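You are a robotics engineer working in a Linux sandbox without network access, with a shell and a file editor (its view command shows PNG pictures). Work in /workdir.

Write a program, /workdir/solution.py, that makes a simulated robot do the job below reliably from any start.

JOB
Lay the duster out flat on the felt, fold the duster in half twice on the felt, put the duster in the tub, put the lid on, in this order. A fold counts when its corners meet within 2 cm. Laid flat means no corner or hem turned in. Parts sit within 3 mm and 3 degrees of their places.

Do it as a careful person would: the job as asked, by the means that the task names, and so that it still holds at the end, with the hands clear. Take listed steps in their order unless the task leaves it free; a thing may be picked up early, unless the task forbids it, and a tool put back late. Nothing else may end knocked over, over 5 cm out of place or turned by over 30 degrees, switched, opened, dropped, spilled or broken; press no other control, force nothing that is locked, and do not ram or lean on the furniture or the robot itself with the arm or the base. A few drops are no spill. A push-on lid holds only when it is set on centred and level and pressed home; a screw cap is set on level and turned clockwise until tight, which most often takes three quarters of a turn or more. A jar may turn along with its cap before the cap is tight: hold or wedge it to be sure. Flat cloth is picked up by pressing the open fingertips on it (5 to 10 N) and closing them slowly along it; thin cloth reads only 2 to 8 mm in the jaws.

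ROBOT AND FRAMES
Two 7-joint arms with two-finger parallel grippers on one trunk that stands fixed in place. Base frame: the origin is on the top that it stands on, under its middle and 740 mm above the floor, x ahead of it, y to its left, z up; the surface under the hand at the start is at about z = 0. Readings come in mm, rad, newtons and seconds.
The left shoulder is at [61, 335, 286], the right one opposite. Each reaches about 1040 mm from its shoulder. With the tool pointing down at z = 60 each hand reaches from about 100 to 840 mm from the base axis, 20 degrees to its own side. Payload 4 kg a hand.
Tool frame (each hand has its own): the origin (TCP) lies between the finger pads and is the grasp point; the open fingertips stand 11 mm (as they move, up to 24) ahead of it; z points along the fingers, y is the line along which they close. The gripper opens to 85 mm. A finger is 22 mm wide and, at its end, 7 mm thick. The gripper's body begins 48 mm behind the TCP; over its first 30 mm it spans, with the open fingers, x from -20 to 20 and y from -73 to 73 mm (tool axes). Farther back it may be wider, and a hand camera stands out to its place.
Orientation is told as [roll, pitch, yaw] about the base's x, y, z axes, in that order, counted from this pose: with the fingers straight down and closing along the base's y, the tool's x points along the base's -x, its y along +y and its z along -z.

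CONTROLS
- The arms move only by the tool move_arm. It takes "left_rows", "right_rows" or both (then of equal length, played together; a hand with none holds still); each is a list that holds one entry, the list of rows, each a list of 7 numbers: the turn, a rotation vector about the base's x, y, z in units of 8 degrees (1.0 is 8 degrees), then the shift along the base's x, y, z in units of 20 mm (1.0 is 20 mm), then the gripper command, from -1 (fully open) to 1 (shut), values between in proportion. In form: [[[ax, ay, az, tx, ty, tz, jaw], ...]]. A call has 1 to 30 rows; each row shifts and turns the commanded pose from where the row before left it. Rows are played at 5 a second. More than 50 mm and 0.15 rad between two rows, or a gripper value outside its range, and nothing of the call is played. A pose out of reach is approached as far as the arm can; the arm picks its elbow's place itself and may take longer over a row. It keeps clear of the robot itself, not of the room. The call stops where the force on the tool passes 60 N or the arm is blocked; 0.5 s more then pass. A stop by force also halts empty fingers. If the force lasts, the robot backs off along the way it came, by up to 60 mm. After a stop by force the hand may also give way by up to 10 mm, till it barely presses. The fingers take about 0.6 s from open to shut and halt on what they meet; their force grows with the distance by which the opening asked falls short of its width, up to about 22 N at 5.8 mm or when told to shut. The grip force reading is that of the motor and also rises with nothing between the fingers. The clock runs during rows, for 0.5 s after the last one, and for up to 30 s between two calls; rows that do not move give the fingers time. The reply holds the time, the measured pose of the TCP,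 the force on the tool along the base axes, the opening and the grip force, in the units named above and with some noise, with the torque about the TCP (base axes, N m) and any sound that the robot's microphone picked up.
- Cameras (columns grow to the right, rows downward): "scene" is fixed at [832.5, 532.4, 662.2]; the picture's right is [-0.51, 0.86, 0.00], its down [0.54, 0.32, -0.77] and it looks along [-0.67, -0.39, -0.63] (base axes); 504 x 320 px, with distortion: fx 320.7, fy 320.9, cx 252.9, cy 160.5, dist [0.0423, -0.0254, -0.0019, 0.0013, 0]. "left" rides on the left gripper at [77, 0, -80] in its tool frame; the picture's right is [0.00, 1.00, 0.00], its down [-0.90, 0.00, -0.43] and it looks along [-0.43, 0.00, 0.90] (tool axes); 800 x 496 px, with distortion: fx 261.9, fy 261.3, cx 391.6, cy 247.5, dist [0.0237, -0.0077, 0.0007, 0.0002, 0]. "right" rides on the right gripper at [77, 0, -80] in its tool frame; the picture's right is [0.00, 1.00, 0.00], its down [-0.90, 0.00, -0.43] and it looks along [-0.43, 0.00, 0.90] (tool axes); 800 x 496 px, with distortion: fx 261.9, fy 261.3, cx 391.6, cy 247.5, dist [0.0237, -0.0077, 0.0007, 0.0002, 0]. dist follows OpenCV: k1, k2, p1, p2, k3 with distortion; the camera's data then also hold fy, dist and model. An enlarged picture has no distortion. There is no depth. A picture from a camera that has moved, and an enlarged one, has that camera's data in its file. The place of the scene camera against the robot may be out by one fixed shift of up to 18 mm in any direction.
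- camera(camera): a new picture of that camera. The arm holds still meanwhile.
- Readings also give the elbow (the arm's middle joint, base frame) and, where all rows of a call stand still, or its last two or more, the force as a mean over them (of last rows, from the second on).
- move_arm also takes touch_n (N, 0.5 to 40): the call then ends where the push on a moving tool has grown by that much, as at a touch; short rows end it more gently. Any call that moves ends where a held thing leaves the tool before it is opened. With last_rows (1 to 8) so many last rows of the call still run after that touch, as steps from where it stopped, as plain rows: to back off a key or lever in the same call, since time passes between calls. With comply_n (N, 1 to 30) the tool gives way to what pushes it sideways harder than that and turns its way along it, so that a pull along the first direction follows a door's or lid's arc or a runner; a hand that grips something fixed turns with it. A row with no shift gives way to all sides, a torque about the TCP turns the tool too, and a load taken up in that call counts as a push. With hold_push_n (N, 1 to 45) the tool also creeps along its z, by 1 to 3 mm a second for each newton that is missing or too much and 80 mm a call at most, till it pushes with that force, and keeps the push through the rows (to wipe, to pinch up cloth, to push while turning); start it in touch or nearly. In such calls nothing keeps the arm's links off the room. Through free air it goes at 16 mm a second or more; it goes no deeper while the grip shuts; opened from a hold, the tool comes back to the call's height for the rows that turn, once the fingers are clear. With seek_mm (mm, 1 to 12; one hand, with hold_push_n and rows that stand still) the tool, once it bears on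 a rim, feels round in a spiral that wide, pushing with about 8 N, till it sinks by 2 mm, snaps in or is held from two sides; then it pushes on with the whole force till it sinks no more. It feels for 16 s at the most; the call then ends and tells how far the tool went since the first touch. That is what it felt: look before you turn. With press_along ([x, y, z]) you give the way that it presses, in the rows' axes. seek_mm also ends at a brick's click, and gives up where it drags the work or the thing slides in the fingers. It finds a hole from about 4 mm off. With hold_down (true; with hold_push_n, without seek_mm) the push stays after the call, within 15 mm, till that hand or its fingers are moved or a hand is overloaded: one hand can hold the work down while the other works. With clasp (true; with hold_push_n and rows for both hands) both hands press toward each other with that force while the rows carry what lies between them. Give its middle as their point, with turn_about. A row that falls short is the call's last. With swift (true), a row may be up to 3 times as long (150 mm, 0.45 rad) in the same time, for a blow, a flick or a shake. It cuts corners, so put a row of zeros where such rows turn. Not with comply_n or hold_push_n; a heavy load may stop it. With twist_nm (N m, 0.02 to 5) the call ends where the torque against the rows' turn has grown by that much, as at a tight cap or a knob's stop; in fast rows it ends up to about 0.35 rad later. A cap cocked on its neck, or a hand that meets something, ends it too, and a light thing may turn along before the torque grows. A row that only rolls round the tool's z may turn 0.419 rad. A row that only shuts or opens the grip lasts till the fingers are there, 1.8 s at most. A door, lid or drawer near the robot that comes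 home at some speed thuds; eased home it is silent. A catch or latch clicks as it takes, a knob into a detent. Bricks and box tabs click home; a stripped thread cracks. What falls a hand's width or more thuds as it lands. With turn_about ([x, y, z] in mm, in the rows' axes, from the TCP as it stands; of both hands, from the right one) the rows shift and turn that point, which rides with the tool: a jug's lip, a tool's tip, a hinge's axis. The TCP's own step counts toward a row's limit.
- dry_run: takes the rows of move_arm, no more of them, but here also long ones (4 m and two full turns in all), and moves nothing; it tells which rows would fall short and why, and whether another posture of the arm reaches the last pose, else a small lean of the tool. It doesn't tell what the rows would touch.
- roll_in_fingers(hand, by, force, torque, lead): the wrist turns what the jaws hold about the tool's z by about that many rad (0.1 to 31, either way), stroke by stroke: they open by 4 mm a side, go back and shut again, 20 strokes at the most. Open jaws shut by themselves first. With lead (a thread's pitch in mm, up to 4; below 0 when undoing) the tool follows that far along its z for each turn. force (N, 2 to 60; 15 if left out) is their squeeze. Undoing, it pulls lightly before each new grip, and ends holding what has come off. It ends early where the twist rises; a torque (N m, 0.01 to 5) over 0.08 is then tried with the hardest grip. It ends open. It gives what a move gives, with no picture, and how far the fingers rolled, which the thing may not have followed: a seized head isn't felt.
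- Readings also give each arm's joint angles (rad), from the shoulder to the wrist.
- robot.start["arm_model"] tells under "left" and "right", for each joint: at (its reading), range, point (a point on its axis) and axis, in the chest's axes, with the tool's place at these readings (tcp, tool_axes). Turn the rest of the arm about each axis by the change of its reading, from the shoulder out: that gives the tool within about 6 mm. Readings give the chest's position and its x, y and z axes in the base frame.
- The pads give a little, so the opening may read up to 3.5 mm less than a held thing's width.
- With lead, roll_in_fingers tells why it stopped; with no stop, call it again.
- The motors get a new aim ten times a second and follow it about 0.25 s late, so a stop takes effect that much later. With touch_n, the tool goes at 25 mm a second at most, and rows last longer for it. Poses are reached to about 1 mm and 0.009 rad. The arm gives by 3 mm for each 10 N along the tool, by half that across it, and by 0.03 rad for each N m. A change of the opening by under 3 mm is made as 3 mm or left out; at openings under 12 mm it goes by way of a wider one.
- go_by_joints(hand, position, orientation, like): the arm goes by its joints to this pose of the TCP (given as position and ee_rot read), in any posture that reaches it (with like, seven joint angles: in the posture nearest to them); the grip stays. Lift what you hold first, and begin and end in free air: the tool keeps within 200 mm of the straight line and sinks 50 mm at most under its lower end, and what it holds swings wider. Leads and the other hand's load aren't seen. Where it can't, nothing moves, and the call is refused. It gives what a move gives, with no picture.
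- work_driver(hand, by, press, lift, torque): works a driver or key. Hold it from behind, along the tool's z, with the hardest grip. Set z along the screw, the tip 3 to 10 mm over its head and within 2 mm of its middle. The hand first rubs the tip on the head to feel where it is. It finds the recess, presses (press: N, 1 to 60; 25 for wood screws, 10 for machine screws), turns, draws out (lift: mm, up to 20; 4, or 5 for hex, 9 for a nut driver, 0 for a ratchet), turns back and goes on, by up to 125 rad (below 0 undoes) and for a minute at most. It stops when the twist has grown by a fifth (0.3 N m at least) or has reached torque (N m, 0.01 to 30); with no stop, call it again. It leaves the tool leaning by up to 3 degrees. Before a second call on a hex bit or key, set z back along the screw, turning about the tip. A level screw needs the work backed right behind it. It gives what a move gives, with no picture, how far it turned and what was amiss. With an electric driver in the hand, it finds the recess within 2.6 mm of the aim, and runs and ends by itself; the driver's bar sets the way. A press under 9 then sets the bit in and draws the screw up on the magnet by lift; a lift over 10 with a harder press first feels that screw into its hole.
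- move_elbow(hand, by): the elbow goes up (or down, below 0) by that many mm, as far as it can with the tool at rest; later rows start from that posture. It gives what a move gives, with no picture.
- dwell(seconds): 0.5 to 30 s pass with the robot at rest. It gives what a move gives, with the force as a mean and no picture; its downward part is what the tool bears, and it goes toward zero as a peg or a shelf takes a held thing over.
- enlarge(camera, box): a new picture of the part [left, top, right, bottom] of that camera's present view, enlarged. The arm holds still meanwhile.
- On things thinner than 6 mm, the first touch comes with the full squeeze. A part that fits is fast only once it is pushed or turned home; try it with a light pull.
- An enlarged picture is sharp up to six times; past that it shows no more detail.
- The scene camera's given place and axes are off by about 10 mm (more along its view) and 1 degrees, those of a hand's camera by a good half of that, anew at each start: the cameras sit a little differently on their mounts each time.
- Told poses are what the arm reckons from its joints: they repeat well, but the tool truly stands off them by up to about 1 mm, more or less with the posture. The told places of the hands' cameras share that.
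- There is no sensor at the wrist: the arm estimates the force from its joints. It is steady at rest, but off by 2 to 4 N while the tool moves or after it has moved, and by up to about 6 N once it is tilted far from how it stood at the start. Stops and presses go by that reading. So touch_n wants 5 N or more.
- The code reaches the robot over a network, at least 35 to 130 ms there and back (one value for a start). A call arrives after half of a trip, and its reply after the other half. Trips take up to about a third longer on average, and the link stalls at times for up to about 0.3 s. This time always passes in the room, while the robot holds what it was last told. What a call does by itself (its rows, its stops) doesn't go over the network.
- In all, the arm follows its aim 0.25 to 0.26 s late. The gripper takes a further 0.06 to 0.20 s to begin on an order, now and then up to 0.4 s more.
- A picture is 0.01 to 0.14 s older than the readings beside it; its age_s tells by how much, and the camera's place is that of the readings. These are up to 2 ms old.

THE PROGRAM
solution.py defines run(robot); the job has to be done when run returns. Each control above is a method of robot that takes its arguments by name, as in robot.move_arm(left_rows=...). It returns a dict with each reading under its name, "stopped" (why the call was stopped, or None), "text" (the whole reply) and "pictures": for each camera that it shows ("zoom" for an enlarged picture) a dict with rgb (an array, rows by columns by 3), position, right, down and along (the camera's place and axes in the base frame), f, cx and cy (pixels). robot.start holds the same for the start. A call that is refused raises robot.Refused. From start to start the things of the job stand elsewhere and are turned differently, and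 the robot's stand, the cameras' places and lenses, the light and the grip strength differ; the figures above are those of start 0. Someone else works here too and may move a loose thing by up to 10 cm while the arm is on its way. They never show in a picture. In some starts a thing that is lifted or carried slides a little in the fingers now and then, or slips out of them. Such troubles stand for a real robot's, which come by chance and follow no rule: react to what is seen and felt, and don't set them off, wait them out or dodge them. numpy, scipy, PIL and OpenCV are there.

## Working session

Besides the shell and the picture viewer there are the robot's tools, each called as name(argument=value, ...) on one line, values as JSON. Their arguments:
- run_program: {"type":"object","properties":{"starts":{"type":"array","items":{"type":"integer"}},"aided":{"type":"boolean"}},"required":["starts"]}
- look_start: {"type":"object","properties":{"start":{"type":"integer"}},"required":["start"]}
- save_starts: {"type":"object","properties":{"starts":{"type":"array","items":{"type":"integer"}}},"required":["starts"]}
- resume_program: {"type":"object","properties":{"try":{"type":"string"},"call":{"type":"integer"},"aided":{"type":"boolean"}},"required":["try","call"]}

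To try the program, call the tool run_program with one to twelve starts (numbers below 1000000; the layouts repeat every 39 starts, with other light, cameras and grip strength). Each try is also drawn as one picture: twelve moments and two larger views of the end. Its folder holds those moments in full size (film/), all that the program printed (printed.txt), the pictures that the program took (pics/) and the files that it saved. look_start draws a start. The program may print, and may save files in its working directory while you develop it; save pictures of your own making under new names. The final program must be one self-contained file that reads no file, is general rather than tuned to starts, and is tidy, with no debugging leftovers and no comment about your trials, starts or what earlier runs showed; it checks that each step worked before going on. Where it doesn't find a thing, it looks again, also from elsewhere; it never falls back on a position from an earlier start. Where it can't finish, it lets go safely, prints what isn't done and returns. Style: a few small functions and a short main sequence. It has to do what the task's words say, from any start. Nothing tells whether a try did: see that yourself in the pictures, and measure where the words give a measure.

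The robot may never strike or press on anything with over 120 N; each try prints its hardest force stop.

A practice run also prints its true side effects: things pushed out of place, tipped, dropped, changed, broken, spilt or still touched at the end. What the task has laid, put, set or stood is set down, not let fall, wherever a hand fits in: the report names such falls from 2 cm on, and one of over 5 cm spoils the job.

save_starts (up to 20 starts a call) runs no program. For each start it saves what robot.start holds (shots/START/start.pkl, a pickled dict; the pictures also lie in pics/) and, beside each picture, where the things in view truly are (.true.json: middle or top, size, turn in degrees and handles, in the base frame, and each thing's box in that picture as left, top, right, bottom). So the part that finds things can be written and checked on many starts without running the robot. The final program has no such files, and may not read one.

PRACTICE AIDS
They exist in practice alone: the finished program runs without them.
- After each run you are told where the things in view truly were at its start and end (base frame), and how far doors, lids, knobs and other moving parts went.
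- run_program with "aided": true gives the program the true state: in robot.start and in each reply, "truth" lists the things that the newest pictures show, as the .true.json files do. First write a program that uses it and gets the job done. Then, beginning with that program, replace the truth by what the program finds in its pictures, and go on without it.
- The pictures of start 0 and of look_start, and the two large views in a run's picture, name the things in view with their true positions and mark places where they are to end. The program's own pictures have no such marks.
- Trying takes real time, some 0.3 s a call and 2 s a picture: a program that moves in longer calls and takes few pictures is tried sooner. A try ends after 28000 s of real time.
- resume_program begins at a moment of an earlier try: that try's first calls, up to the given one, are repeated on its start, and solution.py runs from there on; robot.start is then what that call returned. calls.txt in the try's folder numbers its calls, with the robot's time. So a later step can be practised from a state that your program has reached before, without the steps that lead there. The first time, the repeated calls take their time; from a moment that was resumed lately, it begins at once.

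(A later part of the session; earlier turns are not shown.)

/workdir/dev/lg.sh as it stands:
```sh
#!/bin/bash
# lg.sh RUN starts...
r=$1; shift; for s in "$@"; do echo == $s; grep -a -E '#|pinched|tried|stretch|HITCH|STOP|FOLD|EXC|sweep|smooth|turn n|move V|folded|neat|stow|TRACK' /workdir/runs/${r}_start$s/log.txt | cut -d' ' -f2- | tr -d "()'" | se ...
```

View /workdir/view/m1.png

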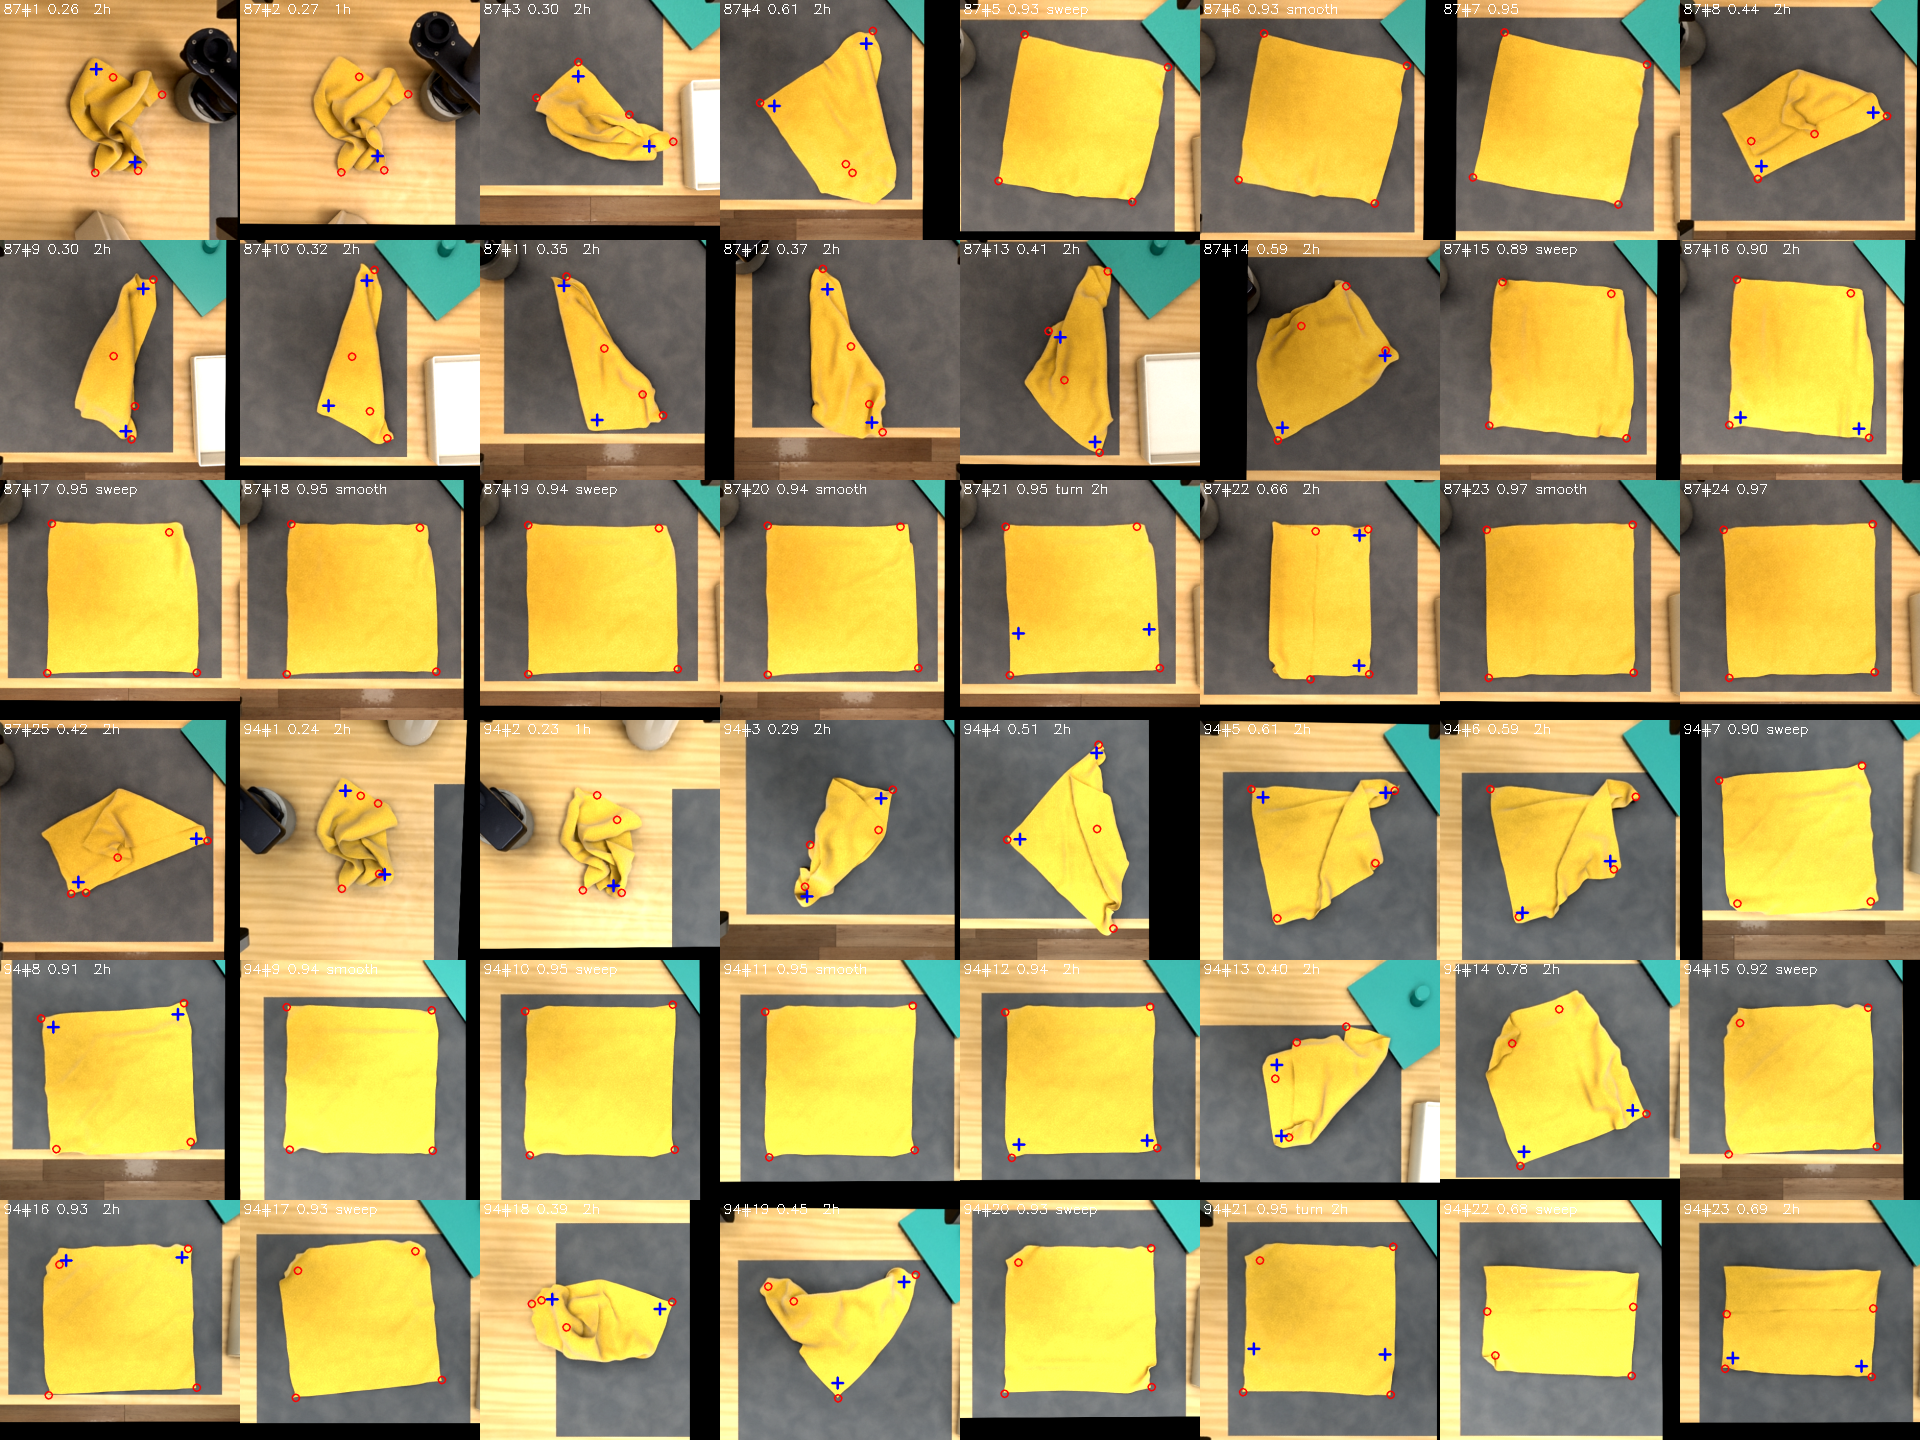

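View /workdir/view/m2.png

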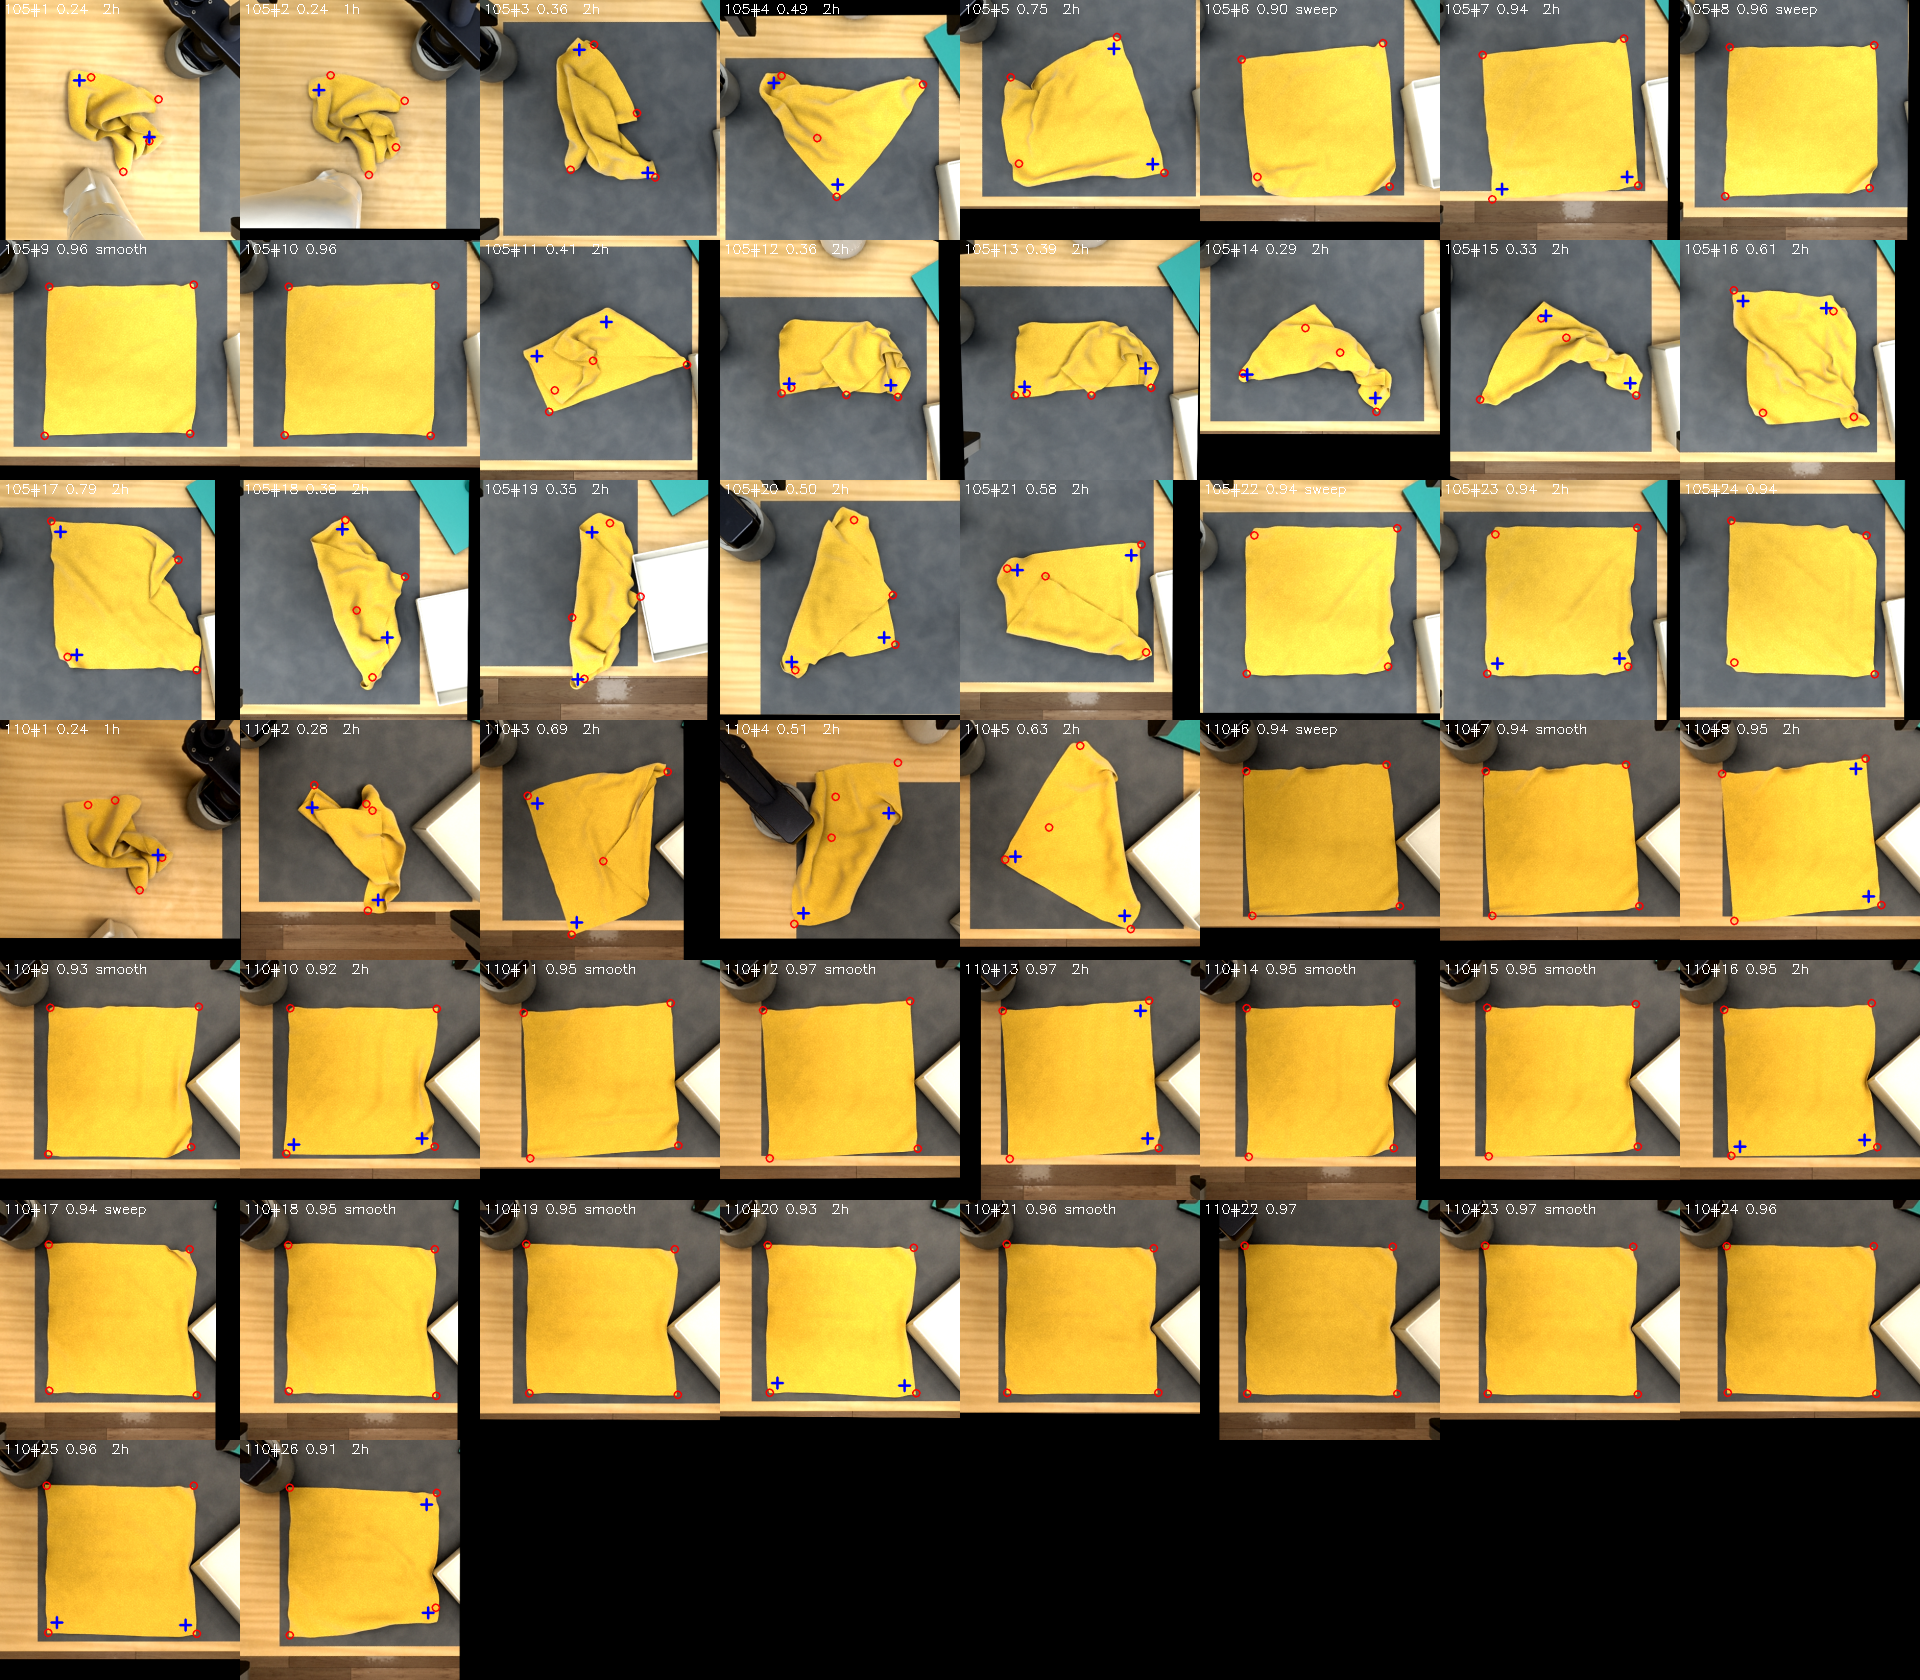

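```bash
cd /workdir && bash dev/lg.sh 132 105 110 80 83 112; grep -a -h 'get there' runs/132_*/log.txt | grep hitch | cut -c1-1100
```

```text
== 105

#1 n23 t36 0.242 V3 d6.7 38 [l 8.0 r 5.9] tried [l 2.4 r 3.1] hitch: there is no way to lay duster from this hold [fold_and_stow flatten spread hang] 42 HITCH 42 there is no way to lay duste
#2 n65 t99 0.241 V3 d17.8 72 [r 7.5] tried [r 2.8] 
#3 n84 t148 0.364 V3 d4.4 89 [l 5.5 r 7.4] tried [l 2.4 r 3.1] st 0 249->266 2.4 3.1 
#4 n104 t188 0.485 V3 d3.1 110 [l 5.9 r 5.9] tried [r 2.8 l 2.4] st 0 205->237 2.4 2.8 
#5 n126 t234 0.746 V3 d1.9 131 [l 8.6 r 5.9] tried [r 2.1 l 1.0] st 0 220->245 1.0 2.1 hitch: duster slipped out of fingers [fold_and_stow flatten spread follow] 141 HITCH 141 duster slipped
#6 n149 t275 0.904 sweep n 149 22 sweep n 165 21 
#7 n184 t323 0.938 V3 d0.8 195 [l 5.7 r 9.4] tried [r 2.1 l 2.1] st 1 215->227 2.1 2.1 
#8 n209 t370 0.956 sweep n 209 16 
#9 n228 t397 0.964 smooth n 228 
#10 n247 t429 0.965 254 [l 6.9 r 9.4] tried [l 2.1 r 2.1] hitch: right hand HITCH 260 right hand 
#11 n271 t473 0.406 V3 d3.5 277 [l 8.0 r 7.0] tried [l 2.1 r 2.4] st 0 125->165 1.8 2.4 
#12 n293 t517 0.362 V3 d2.9 298 [l 6.3 r 8.2] tried [r 0.3 l 2.8] HITCH 302 pinch did not hold 
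#13 n310 t545 0.386 V3 d3.2 315 [l 5.8 r 8.3] tried [r 1.8 l 2.8] st 0 210->258 2.8 1.0 hitch: duster slipped out of fingers [fold_and_stow flatten spread follow] 325 HITCH 325 duster slippe
#14 n333 t589 0.294 V3 d2.0 339 [l 6.9 r 9.2] tried [r 2.4 l 2.1] st 0 243->266 2.1 2.4 
#15 n354 t634 0.331 V3 d3.6 359 [l 7.7 r 7.9] tried [r 2.1 l 3.1] st 0 182->195 3.1 2.1 
#16 n375 t676 0.614 V3 d5.0 380 [l 5.6 r 8.3] tried [l 2.1 r 2.1] st 0 136->145 2.1 2.1 
#17 n396 t718 0.790 V3 d3.9 401 [l 7.3 r 6.7] tried [r 1.8 l 2.1] 407 STOP row 7 right hand: held thing left tool st 0 215->241 2.1 0.0 
#18 n421 t769 0.381 V3 d4.9 426 [l 8.4 r 8.0] tried [r 2.1 l 2.4] st 0 202->240 2.4 2.1 
#19 n445 t815 0.352 V3 d4.7 450 [l 7.7 r 6.3] tried [l 9.4 r 2.8] st 0 274->282 9.1 2.8 
#20 n465 t850 0.496 V3 d4.1 470 [l 6.5 r 9.8] tried [r 2.4 l 2.1] st 0 159->180 2.1 2.4 
#21 n486 t889 0.578 V3 d2.8 491 [l 8.6 r 5.7] tried [l 1.8 r 2.1] st 0 205->213 1.8 2.1 
#22 n507 t927 0.937 sweep n 507 16 
#23 n526 t954 0.938 V3 d2.1 534 [l 7.8 r 5.2] tried [r 2.1 l 2.4] st 1 215->226 2.4 2.1 
#24 n549 t994 0.941 sweep n 549 12 LIMIT 
== 110

#1 n22 t32 0.240 V3 d10.4 28 [l 7.0] tried [l 2.0] 
#2 n39 t71 0.282 V3 d2.2 44 [l 8.0 r 7.3] tried [r 1.6 l 2.0] st 0 201->241 2.4 1.6 
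#3 n62 t119 0.685 V3 d0.9 67 [l 7.0 r 8.3] tried [l 2.0 r 0.8] st 0 223->267 2.0 0.8 
#4 n85 t163 0.509 V3 d5.1 90 [l 10.3 r 6.4] tried [r 2.4 l 1.6] st 0 242->266 1.6 2.4 
#5 n105 t200 0.635 V3 d2.1 111 [l 6.2 r 6.7] tried [r 2.0 l 2.4] st 0 223->232 2.4 2.0 
#6 n127 t238 0.943 sweep n 127 6 
#7 n146 t262 0.941 smooth n 146 
#8 n172 t304 0.948 V3 d1.1 179 [l 9.7 r 7.1] tried [r 2.0 l 2.0] st 1 233->238 2.0 2.0 
#9 n193 t340 0.934 smooth n 193 
#10 n218 t382 0.923 V3 d2.5 225 [l 8.1 r 7.8] tried [r 1.6 l 2.4] st 1 230->234 2.4 1.6 
#11 n239 t417 0.954 smooth n 239 
#12 n264 t458 0.969 smooth n 264 
#13 n284 t491 0.975 V3 d1.6 291 [l 7.6 r 7.8] tried [r 2.4 l 1.6] st 1 232->237 1.6 2.4 
#14 n305 t528 0.950 smooth n 305 
#15 n324 t557 0.951 smooth n 324 
#16 n357 t619 0.946 V3 d1.9 364 [l 5.1 r 9.1] tried [r 2.0 l 2.0] st 1 225->232 2.0 2.0 
#17 n378 t654 0.939 sweep n 378 14 
#18 n397 t690 0.948 smooth n 397 
#19 n423 t732 0.945 smooth n 423 
#20 n449 t775 0.933 V3 d1.5 456 [l 6.9 r 7.7] tried [r 2.0 l 2.0] st 1 230->235 2.0 2.0 
#21 n470 t808 0.961 smooth n 470 
#22 n496 t854 0.968 hitch: a corner does not lie HITCH 500 a corner does not lie 
#23 n508 t872 0.968 smooth n 509 
#24 n535 t920 0.960 hitch: a corner does not lie HITCH 539 a corner does not lie 
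#25 n547 t940 0.959 V3 d3.3 553 [l 7.5 r 8.5] tried [r 2.4 l 2.0] st 1 230->233 2.0 2.4 
#26 n567 t978 0.909 V3 d2.8 574 [l 6.8 r 6.4] tried [r 2.8 l 2.0] st 0 183->196 2.0 2.8 LIMIT 
== 80

#1 n22 t34 0.259 V3 d7.2 37 [l 8.1 r 7.3] tried [l 1.9 r 2.7] st 0 173->265 1.9 2.7 
#2 n55 t92 0.561 V3 d3.1 61 [l 6.9 r 9.1] tried [r 2.7 l 1.9] st 0 218->245 1.9 2.7 
#3 n77 t139 0.826 V3 d1.4 86 [l 8.0 r 9.3] tried [l 2.3 r 1.9] st 0 213->237 2.3 1.9 
#4 n102 t183 0.882 V3 d2.8 108 [l 6.4 r 8.0] tried [r 1.9 l 1.9] st 0 168->183 1.9 1.9 
#5 n124 t221 0.885 V3 d2.1 129 [l 6.7 r 8.2] tried [l 1.9 r 1.9] st 0 225->240 1.9 1.5 
#6 n145 t261 0.839 V3 d1.7 150 [l 6.9 r 7.2] tried [r 1.9 l 1.9] st 0 233->235 1.9 1.5 
#7 n166 t302 0.916 sweep n 166 25 sweep n 182 15 
#8 n201 t355 0.839 V3 d1.4 206 [l 7.1 r 6.7] tried [l 1.9 r 1.9] st 0 224->226 1.9 1.9 
#9 n222 t394 0.949 smooth n 222 
#10 n253 t454 0.947 smooth n 253 
#11 n278 t497 0.841 V3 d2.2 283 [l 6.6 r 8.0] tried [r 1.9 l 1.9] st 0 222->227 1.9 1.9 
#12 n299 t537 0.731 V3 d0.4 304 [l 6.2 r 7.8] tried [l 2.3 r 1.9] st 0 228->238 2.3 1.9 
#13 n320 t574 0.856 V3 d1.8 326 [l 6.3 r 6.6] tried [r 1.9 l 1.9] st 0 229->243 1.9 1.9 
#14 n342 t615 0.925 sweep n 342 30 
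#15 n361 t642 0.869 V3 d0.9 366 [l 6.4 r 6.7] tried [l 1.9 r 1.9] st 0 230->242 1.9 1.5 
#16 n382 t680 0.948 smooth n 382 
#17 n407 t722 0.537 V3 d0.9 412 [l 8.9 r 6.5] tried [l 1.5 r 1.9] st 0 224->239 1.9 1.9 
#18 n428 t762 0.963 smooth n 428 
#19 n453 t805 0.975 460 [l 7.3 r 6.6] tried [l 1.9 r 2.3] 
#20 n472 t845 0.481 folded? 297 1 n472 len 148 wid 311 way 17 [9 288] [-143 -72 151 -68] 480 [l 7.2 r 7.7] 
#21 n489 t882 0.275 folded? 148 0 n489 len 169 wid 178 way 105 [90 5] [0 -61 89 -50] V3 d5.8 495 [l 7.1 r 7.6] tried [l 1.5 r 1.9] st 0 122->144 1.5 1.9 
#22 n514 t930 0.315 V3 d2.9 519 [l 6.2 r 7.7] tried [r 1.9 l 0.8] st 0 208->254 0.4 1.9 
#23 n535 t968 0.934 sweep n 535 26 sweep n 551 22 LIMIT 
== 83

#1 n22 t41 0.251 V3 d10.7 28 [r 6.6] tried [r 3.6] 
#2 n40 t90 0.391 V3 d3.6 45 [l 6.7 r 7.2] tried [l 1.2 r 3.6] HITCH 48 duster slipped out of fingers 
#3 n63 t135 0.312 V3 d4.1 68 [l 6.3 r 5.7] tried [l 2.4 r 2.0] st 0 160->186 2.4 2.0 
#4 n84 t176 0.520 V3 d1.8 91 [l 6.4 r 7.1] tried [r 2.0 l 2.4] st 0 227->256 2.4 1.5 
#5 n107 t227 0.941 smooth n 107 
#6 n132 t272 0.956 139 [l 7.6 r 7.0] tried [l 2.4 r 2.4] 
#7 n151 t310 0.487 folded? 297 1 n151 len 150 wid 308 way -168 [3 280] [-143 -70 140 -76] 159 [l 9.1 r 7.3] hitch: pinch missed a layer [fold_and_stow fold_again take_crease take_crease] 161
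#8 n170 t350 0.478 folded? 297 1 n170 len 148 wid 296 way -168 [7 289] [-146 -64 142 -72] 178 [l 7.5 r 8.7] hitch: pinch missed a layer [fold_and_stow fold_again take_crease take_crease] 180
#9 n189 t388 0.479 folded? 297 1 n189 len 149 wid 296 way -168 [8 290] [-145 -77 145 -68] 194 [l 6.7 r 8.0] hitch: pinch missed a layer [fold_and_stow fold_again take_crease take_crease] 196
#10 n204 t425 0.476 folded? 297 1 n204 len 149 wid 297 way -168 [8 291] [-146 -77 145 -68] 209 [l 6.9 r 8.8] 
#11 n218 t463 0.260 folded? 148 0 n218 len 152 wid 164 way 75 [5 35] [-82 -70 -39 -61] V3 d7.1 225 [l 6.5 r 7.4] tried [l 2.4 r 1.2] st 0 124->139 2.4 1.2 hitch: duster slipped out of finger
#12 n246 t512 0.279 V3 d4.7 251 [l 6.6 r 5.9] tried [r 1.5 l 2.0] st 0 147->200 2.0 1.5 
#13 n267 t554 0.408 V3 d3.2 272 [l 7.2 r 4.6] tried [l 0.0 r 2.0] HITCH 276 pinch did not hold 
#14 n284 t588 0.435 V3 d5.1 289 [l 6.4 r 5.6] tried [l 0.0 r 2.0] HITCH 293 pinch did not hold 
#15 n301 t622 0.434 V3 d4.8 306 [l 6.7 r 7.9] tried [r 2.4 l 1.5] st 0 138->149 2.0 2.4 
#16 n322 t662 0.734 V3 d1.5 327 [l 6.9 r 6.1] tried [l 2.0 r 2.4] st 0 215->231 2.0 2.0 
#17 n343 t702 0.945 sweep n 343 10 sweep n 359 8 
#18 n379 t758 0.946 smooth n 379 
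#19 n411 t821 0.960 hitch: a corner does not lie HITCH 415 a corner does not lie 
#20 n423 t840 0.960 smooth n 424 
#21 n456 t909 0.963 hitch: a corner does not lie HITCH 461 a corner does not lie 
#22 n469 t932 0.965 V3 d1.6 475 [l 8.7 r 9.1] tried [r 2.0 l 1.5] st 1 229->234 1.5 2.0 
#23 n489 t972 0.950 sweep n 489 8 LIMIT 
== 112

#1 n22 t29 0.241 V3 d5.8 28 [l 6.5 r 6.4] tried [l 2.9 r 1.5] st 0 121->130 2.5 1.5 
#2 n44 t71 0.705 V3 d4.3 49 [l 7.2 r 6.5] tried [r 2.1 l 1.5] st 0 216->241 1.5 2.1 
#3 n65 t113 0.895 sweep n 65 15 
#4 n84 t139 0.945 smooth n 84 
#5 n110 t184 0.915 V3 d1.5 hitch: duster has been moved [fold_and_stow flatten spread hover] 114 HITCH 114 duster has been moved 
#6 n122 t202 0.853 V3 d1.3 127 [l 7.2 r 7.0] tried [r 0.8 l 2.1] st 0 230->244 2.1 0.0 
#7 n146 t243 0.332 V3 d3.5 151 [l 6.3 r 8.6] tried [r 2.9 l 2.1] st 0 238->266 2.1 2.9 
#8 n169 t284 0.439 V3 d2.4 174 [l 7.4 r 7.3] tried [l 2.1 r 2.5] st 0 185->207 2.1 2.5 
#9 n190 t322 0.944 smooth n 190 
#10 n215 t369 0.830 V3 d4.0 224 [l 9.8 r 7.2] tried [l 1.5 r 2.1] st 0 217->240 1.5 2.9 
#11 n240 t417 0.970 sweep n 240 12 
#12 n259 t446 0.861 V3 d3.3 268 [l 9.6 r 6.0] tried [l 2.1 r 2.1] st 0 219->230 2.1 2.1 
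#13 n284 t494 0.972 smooth n 284 
#14 n303 t525 0.978 310 [l 7.2 r 7.7] tried [l 2.1 r 2.1] 
#15 n322 t562 0.482 folded? 297 0 n322 len 148 wid 312 way 12 [7 291] [-144 -65 149 -66] V3 d0.8 328 [l 7.3 r 6.2] tried [r 2.1 l 2.1] st 0 242->252 2.1 2.1 
#16 n347 t602 0.391 V3 d3.4 352 [l 6.3 r 6.9] tried [r 1.5 l 2.5] st 0 234->240 2.5 1.5 
#17 n371 t643 0.491 V3 d4.7 376 [l 7.1 r 7.9] tried [l 2.1 r 1.5] st 0 239->245 2.1 1.5 
#18 n395 t684 0.439 V3 d2.3 400 [l 7.8 r 7.8] tried [r 1.5 l 2.1] st 0 208->230 2.1 1.5 
#19 n417 t727 0.421 V3 d4.9 423 [l 6.8 r 6.7] tried [r 2.1 l 2.1] st 0 216->226 2.1 2.1 TRACK tub 0 lid 0 
#20 n445 t775 0.188 V3 d6.2 450 [l 8.9 r 6.3] tried [l 2.1 r 6.5] st 0 95->107 2.1 2.5 
#21 n468 t826 0.543 V3 d2.0 474 [l 6.8 r 7.7] tried [l 2.1 r 1.5] st 0 220->248 2.1 1.5 
#22 n490 t871 0.970 sweep n 490 10 
#23 n509 t900 0.971 smooth n 509 
#24 n528 t932 0.983 535 [l 6.2 r 8.5] tried [l 2.1 r 1.5] 
#25 n547 t969 0.484 folded? 297 1 n547 len 151 wid 306 way 13 [9 280] [-151 -56 140 -83] 556 [l 8.7 r 8.2] LIMIT 
[688] hitch: the right hand did not get there: None ['run', 'fold_and_stow', 'fold_once', 'follow'] 260 t: 457.9 | left_position: [315.0, 202.6, 66.5] | left_ee_rot: [0.187, 0.009, -1.838] | left_contact_force: [0.8, -1.5, 0.9] | left_ft_torque: [-0.14, 0.16, -0.18] | left_opening: 2.1 | left_gripper_force: 9.3 | left_joint angles: [0.623, 0.38, 0.134, 2.531, 0.03, 0.054, -1.834] | left_elbow: [189.9, 243.0, 675.8] | left hand out of reach, approached as far as the arm can: row 4 (row 4: joint 4 at its end (1 is at the shoulder); short by 12.0 mm and 0.07 rad) | right_position: [245.0, -69.7, 57.6] | right_ee_rot: [0.276, -0.114, -1.859] | right_contact_force: [1.4, 2.9, 1.4] | right_ft_torque: [-0.17, 0.01, -0.15] | right_opening: 2.1 | right_gripper_force: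 12.9 | right_joint angles: [1.054, 0.564, -0.223, 2.206, 0.728, 0.62, -0.6] | right_elbow: [174.9, -137.9, 641.9] | left joints allow a turn about the tool's z of: [6.283, -1.745] | right joints allow a turn about the tool's z of: [3.8
[1358] hitch: the left hand did not get there: None ['sweep_corners', 'sweep_out', 'sweep_out', 'follow'] 514 t: 952.5 | left_position: [87.9, -25.0, 31.7] | left_ee_rot: [0.046, -0.477, 1.579] | left_contact_force: [-1.7, 1.9, 0.1] | left_ft_torque: [-0.25, -0.14, -0.21] | left_opening: 48.8 | left_gripper_force: 0.1 | left_joint angles: [1.314, 0.878, -0.271, 1.665, 0.192, 1.112, -0.117] | left_elbow: [146.9, 19.1, 556.0] | left hand out of reach, approached as far as the arm can: row 1 (row 1: the arm would meet the robot's body; short by 17.0 mm and 0.0 rad) | right_position: [251.4, -664.2, 253.7] | right_ee_rot: [0.005, 0.004, 2.095] | right_contact_force: [0.1, 0.7, 0.5] | right_ft_torque: [-0.14, -0.17, 0.08] | right_opening: 84.6 | right_gripper_force: 0.2 | right_joint angles: [-0.742, 0.239, 0.384, 1.777, -0.093, 1.14, 0.106] | right_elbow: [130.9, -403.0, 694.0] | left joints allow a turn about the tool's z of: [4.014, -2.793] | chest position: [0.0, -0.1, 285.7] | chest axes: [[1.0,
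[490] hitch: the right hand did not get there: None ['run', 'fold_and_stow', 'fold_once', 'follow'] 153 t: 283.9 | left_position: [310.5, 185.9, 65.7] | left_ee_rot: [0.196, 0.0, -2.103] | left_contact_force: [0.3, 0.3, 0.9] | left_ft_torque: [-0.04, 0.01, 0.06] | left_opening: 1.9 | left_gripper_force: 18.8 | left_joint angles: [0.496, 0.386, -0.023, 2.529, 0.161, 0.031, -1.714] | left_elbow: [201.9, 259.0, 676.1] | left hand out of reach, approached as far as the arm can: row 6 (row 6: joint 4 at its end (1 is at the shoulder); short by 12.0 mm and 0.07 rad) | right_position: [179.3, -52.2, 58.2] | right_ee_rot: [0.279, -0.115, -2.122] | right_contact_force: [-0.8, 1.8, 0.1] | right_ft_torque: [-0.27, -0.13, 0.07] | right_opening: 1.9 | right_gripper_force: 21.6 | right_joint angles: [1.285, 0.578, -0.136, 2.14, 0.459, 0.696, -0.766] | right_elbow: [129.9, -112.2, 639.0] | left joints allow a turn about the tool's z of: [6.109, -2.094] | right joints allow a turn about the tool's z of: [
[1448] hitch: the right hand did not get there: None ['run', 'fold_and_stow', 'fold_once', 'follow'] 540 t: 967.5 | left_position: [312.2, 199.8, 65.8] | left_ee_rot: [0.187, 0.005, -1.853] | left_contact_force: [1.2, 0.3, 0.3] | left_ft_torque: [0.04, 0.15, -0.11] | left_opening: 1.9 | left_gripper_force: 10.5 | left_joint angles: [0.588, 0.38, 0.079, 2.532, 0.368, 0.052, -2.171] | left_elbow: [193.0, 246.8, 675.9] | left hand out of reach, approached as far as the arm can: row 4 (row 4: joint 4 at its end (1 is at the shoulder); short by 12.0 mm and 0.07 rad) | right_position: [245.2, -64.5, 58.4] | right_ee_rot: [0.276, 0.0, -1.859] | right_contact_force: [-0.4, 3.2, -1.3] | right_ft_torque: [-0.48, -0.14, 0.03] | right_opening: 1.9 | right_gripper_force: 16.5 | right_joint angles: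 [1.452, 0.517, 0.305, 2.309, 0.389, 0.333, -0.272] | right_elbow: [91.1, -123.1, 651.1] | left joints allow a turn about the tool's z of: [6.283, -1.745] | right joints allow a turn about the tool's z of: [3.3
[1366] hitch: the left hand did not get there: stopped in row 2 (left hand): the held thing left the tool; the commanded pose is now the measured one ['sweep_corners', 'sweep_out', 'sweep_out', 'follow'] 553 t: 978.4 | left_position: [412.4, 135.8, 48.4] | left_ee_rot: [0.042, 0.003, 3.07] | left_contact_force: [-0.8, 1.5, -2.3] | left_ft_torque: [-0.08, -0.14, -0.06] | left_opening: 55.1 | left_gripper_force: 0.0 | left_joint angles: [0.339, 0.621, -0.185, 2.011, 0.147, 0.501, -0.546] | left_elbow: [292.1, 254.1, 629.2] | right_position: [440.8, -334.8, 254.0] | right_ee_rot: [0.002, 0.005, 3.133] | right_contact_force: [-0.3, 1.0, -2.8] | right_ft_torque: [-0.31, -0.17, 0.01] | right_opening: 18.1 | right_gripper_force: 0.0 | right_joint angles: [0.12, 0.223, 0.166, 1.785, -0.038, 1.131, 0.049] | right_elbow: [154.1, -324.0, 695.9] | left joints allow a turn about the tool's z of: [4.538, -3.665] | chest position: [0.1, 0.0, 285.6] | chest axes: [[1.0, 0.0, 0.0], [0.0, 1.0, 0.0], [0.0, 0.0, 1.0]] | stopped in row 2 (left hand): the held thing left the tool; the commanded pose is no
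```

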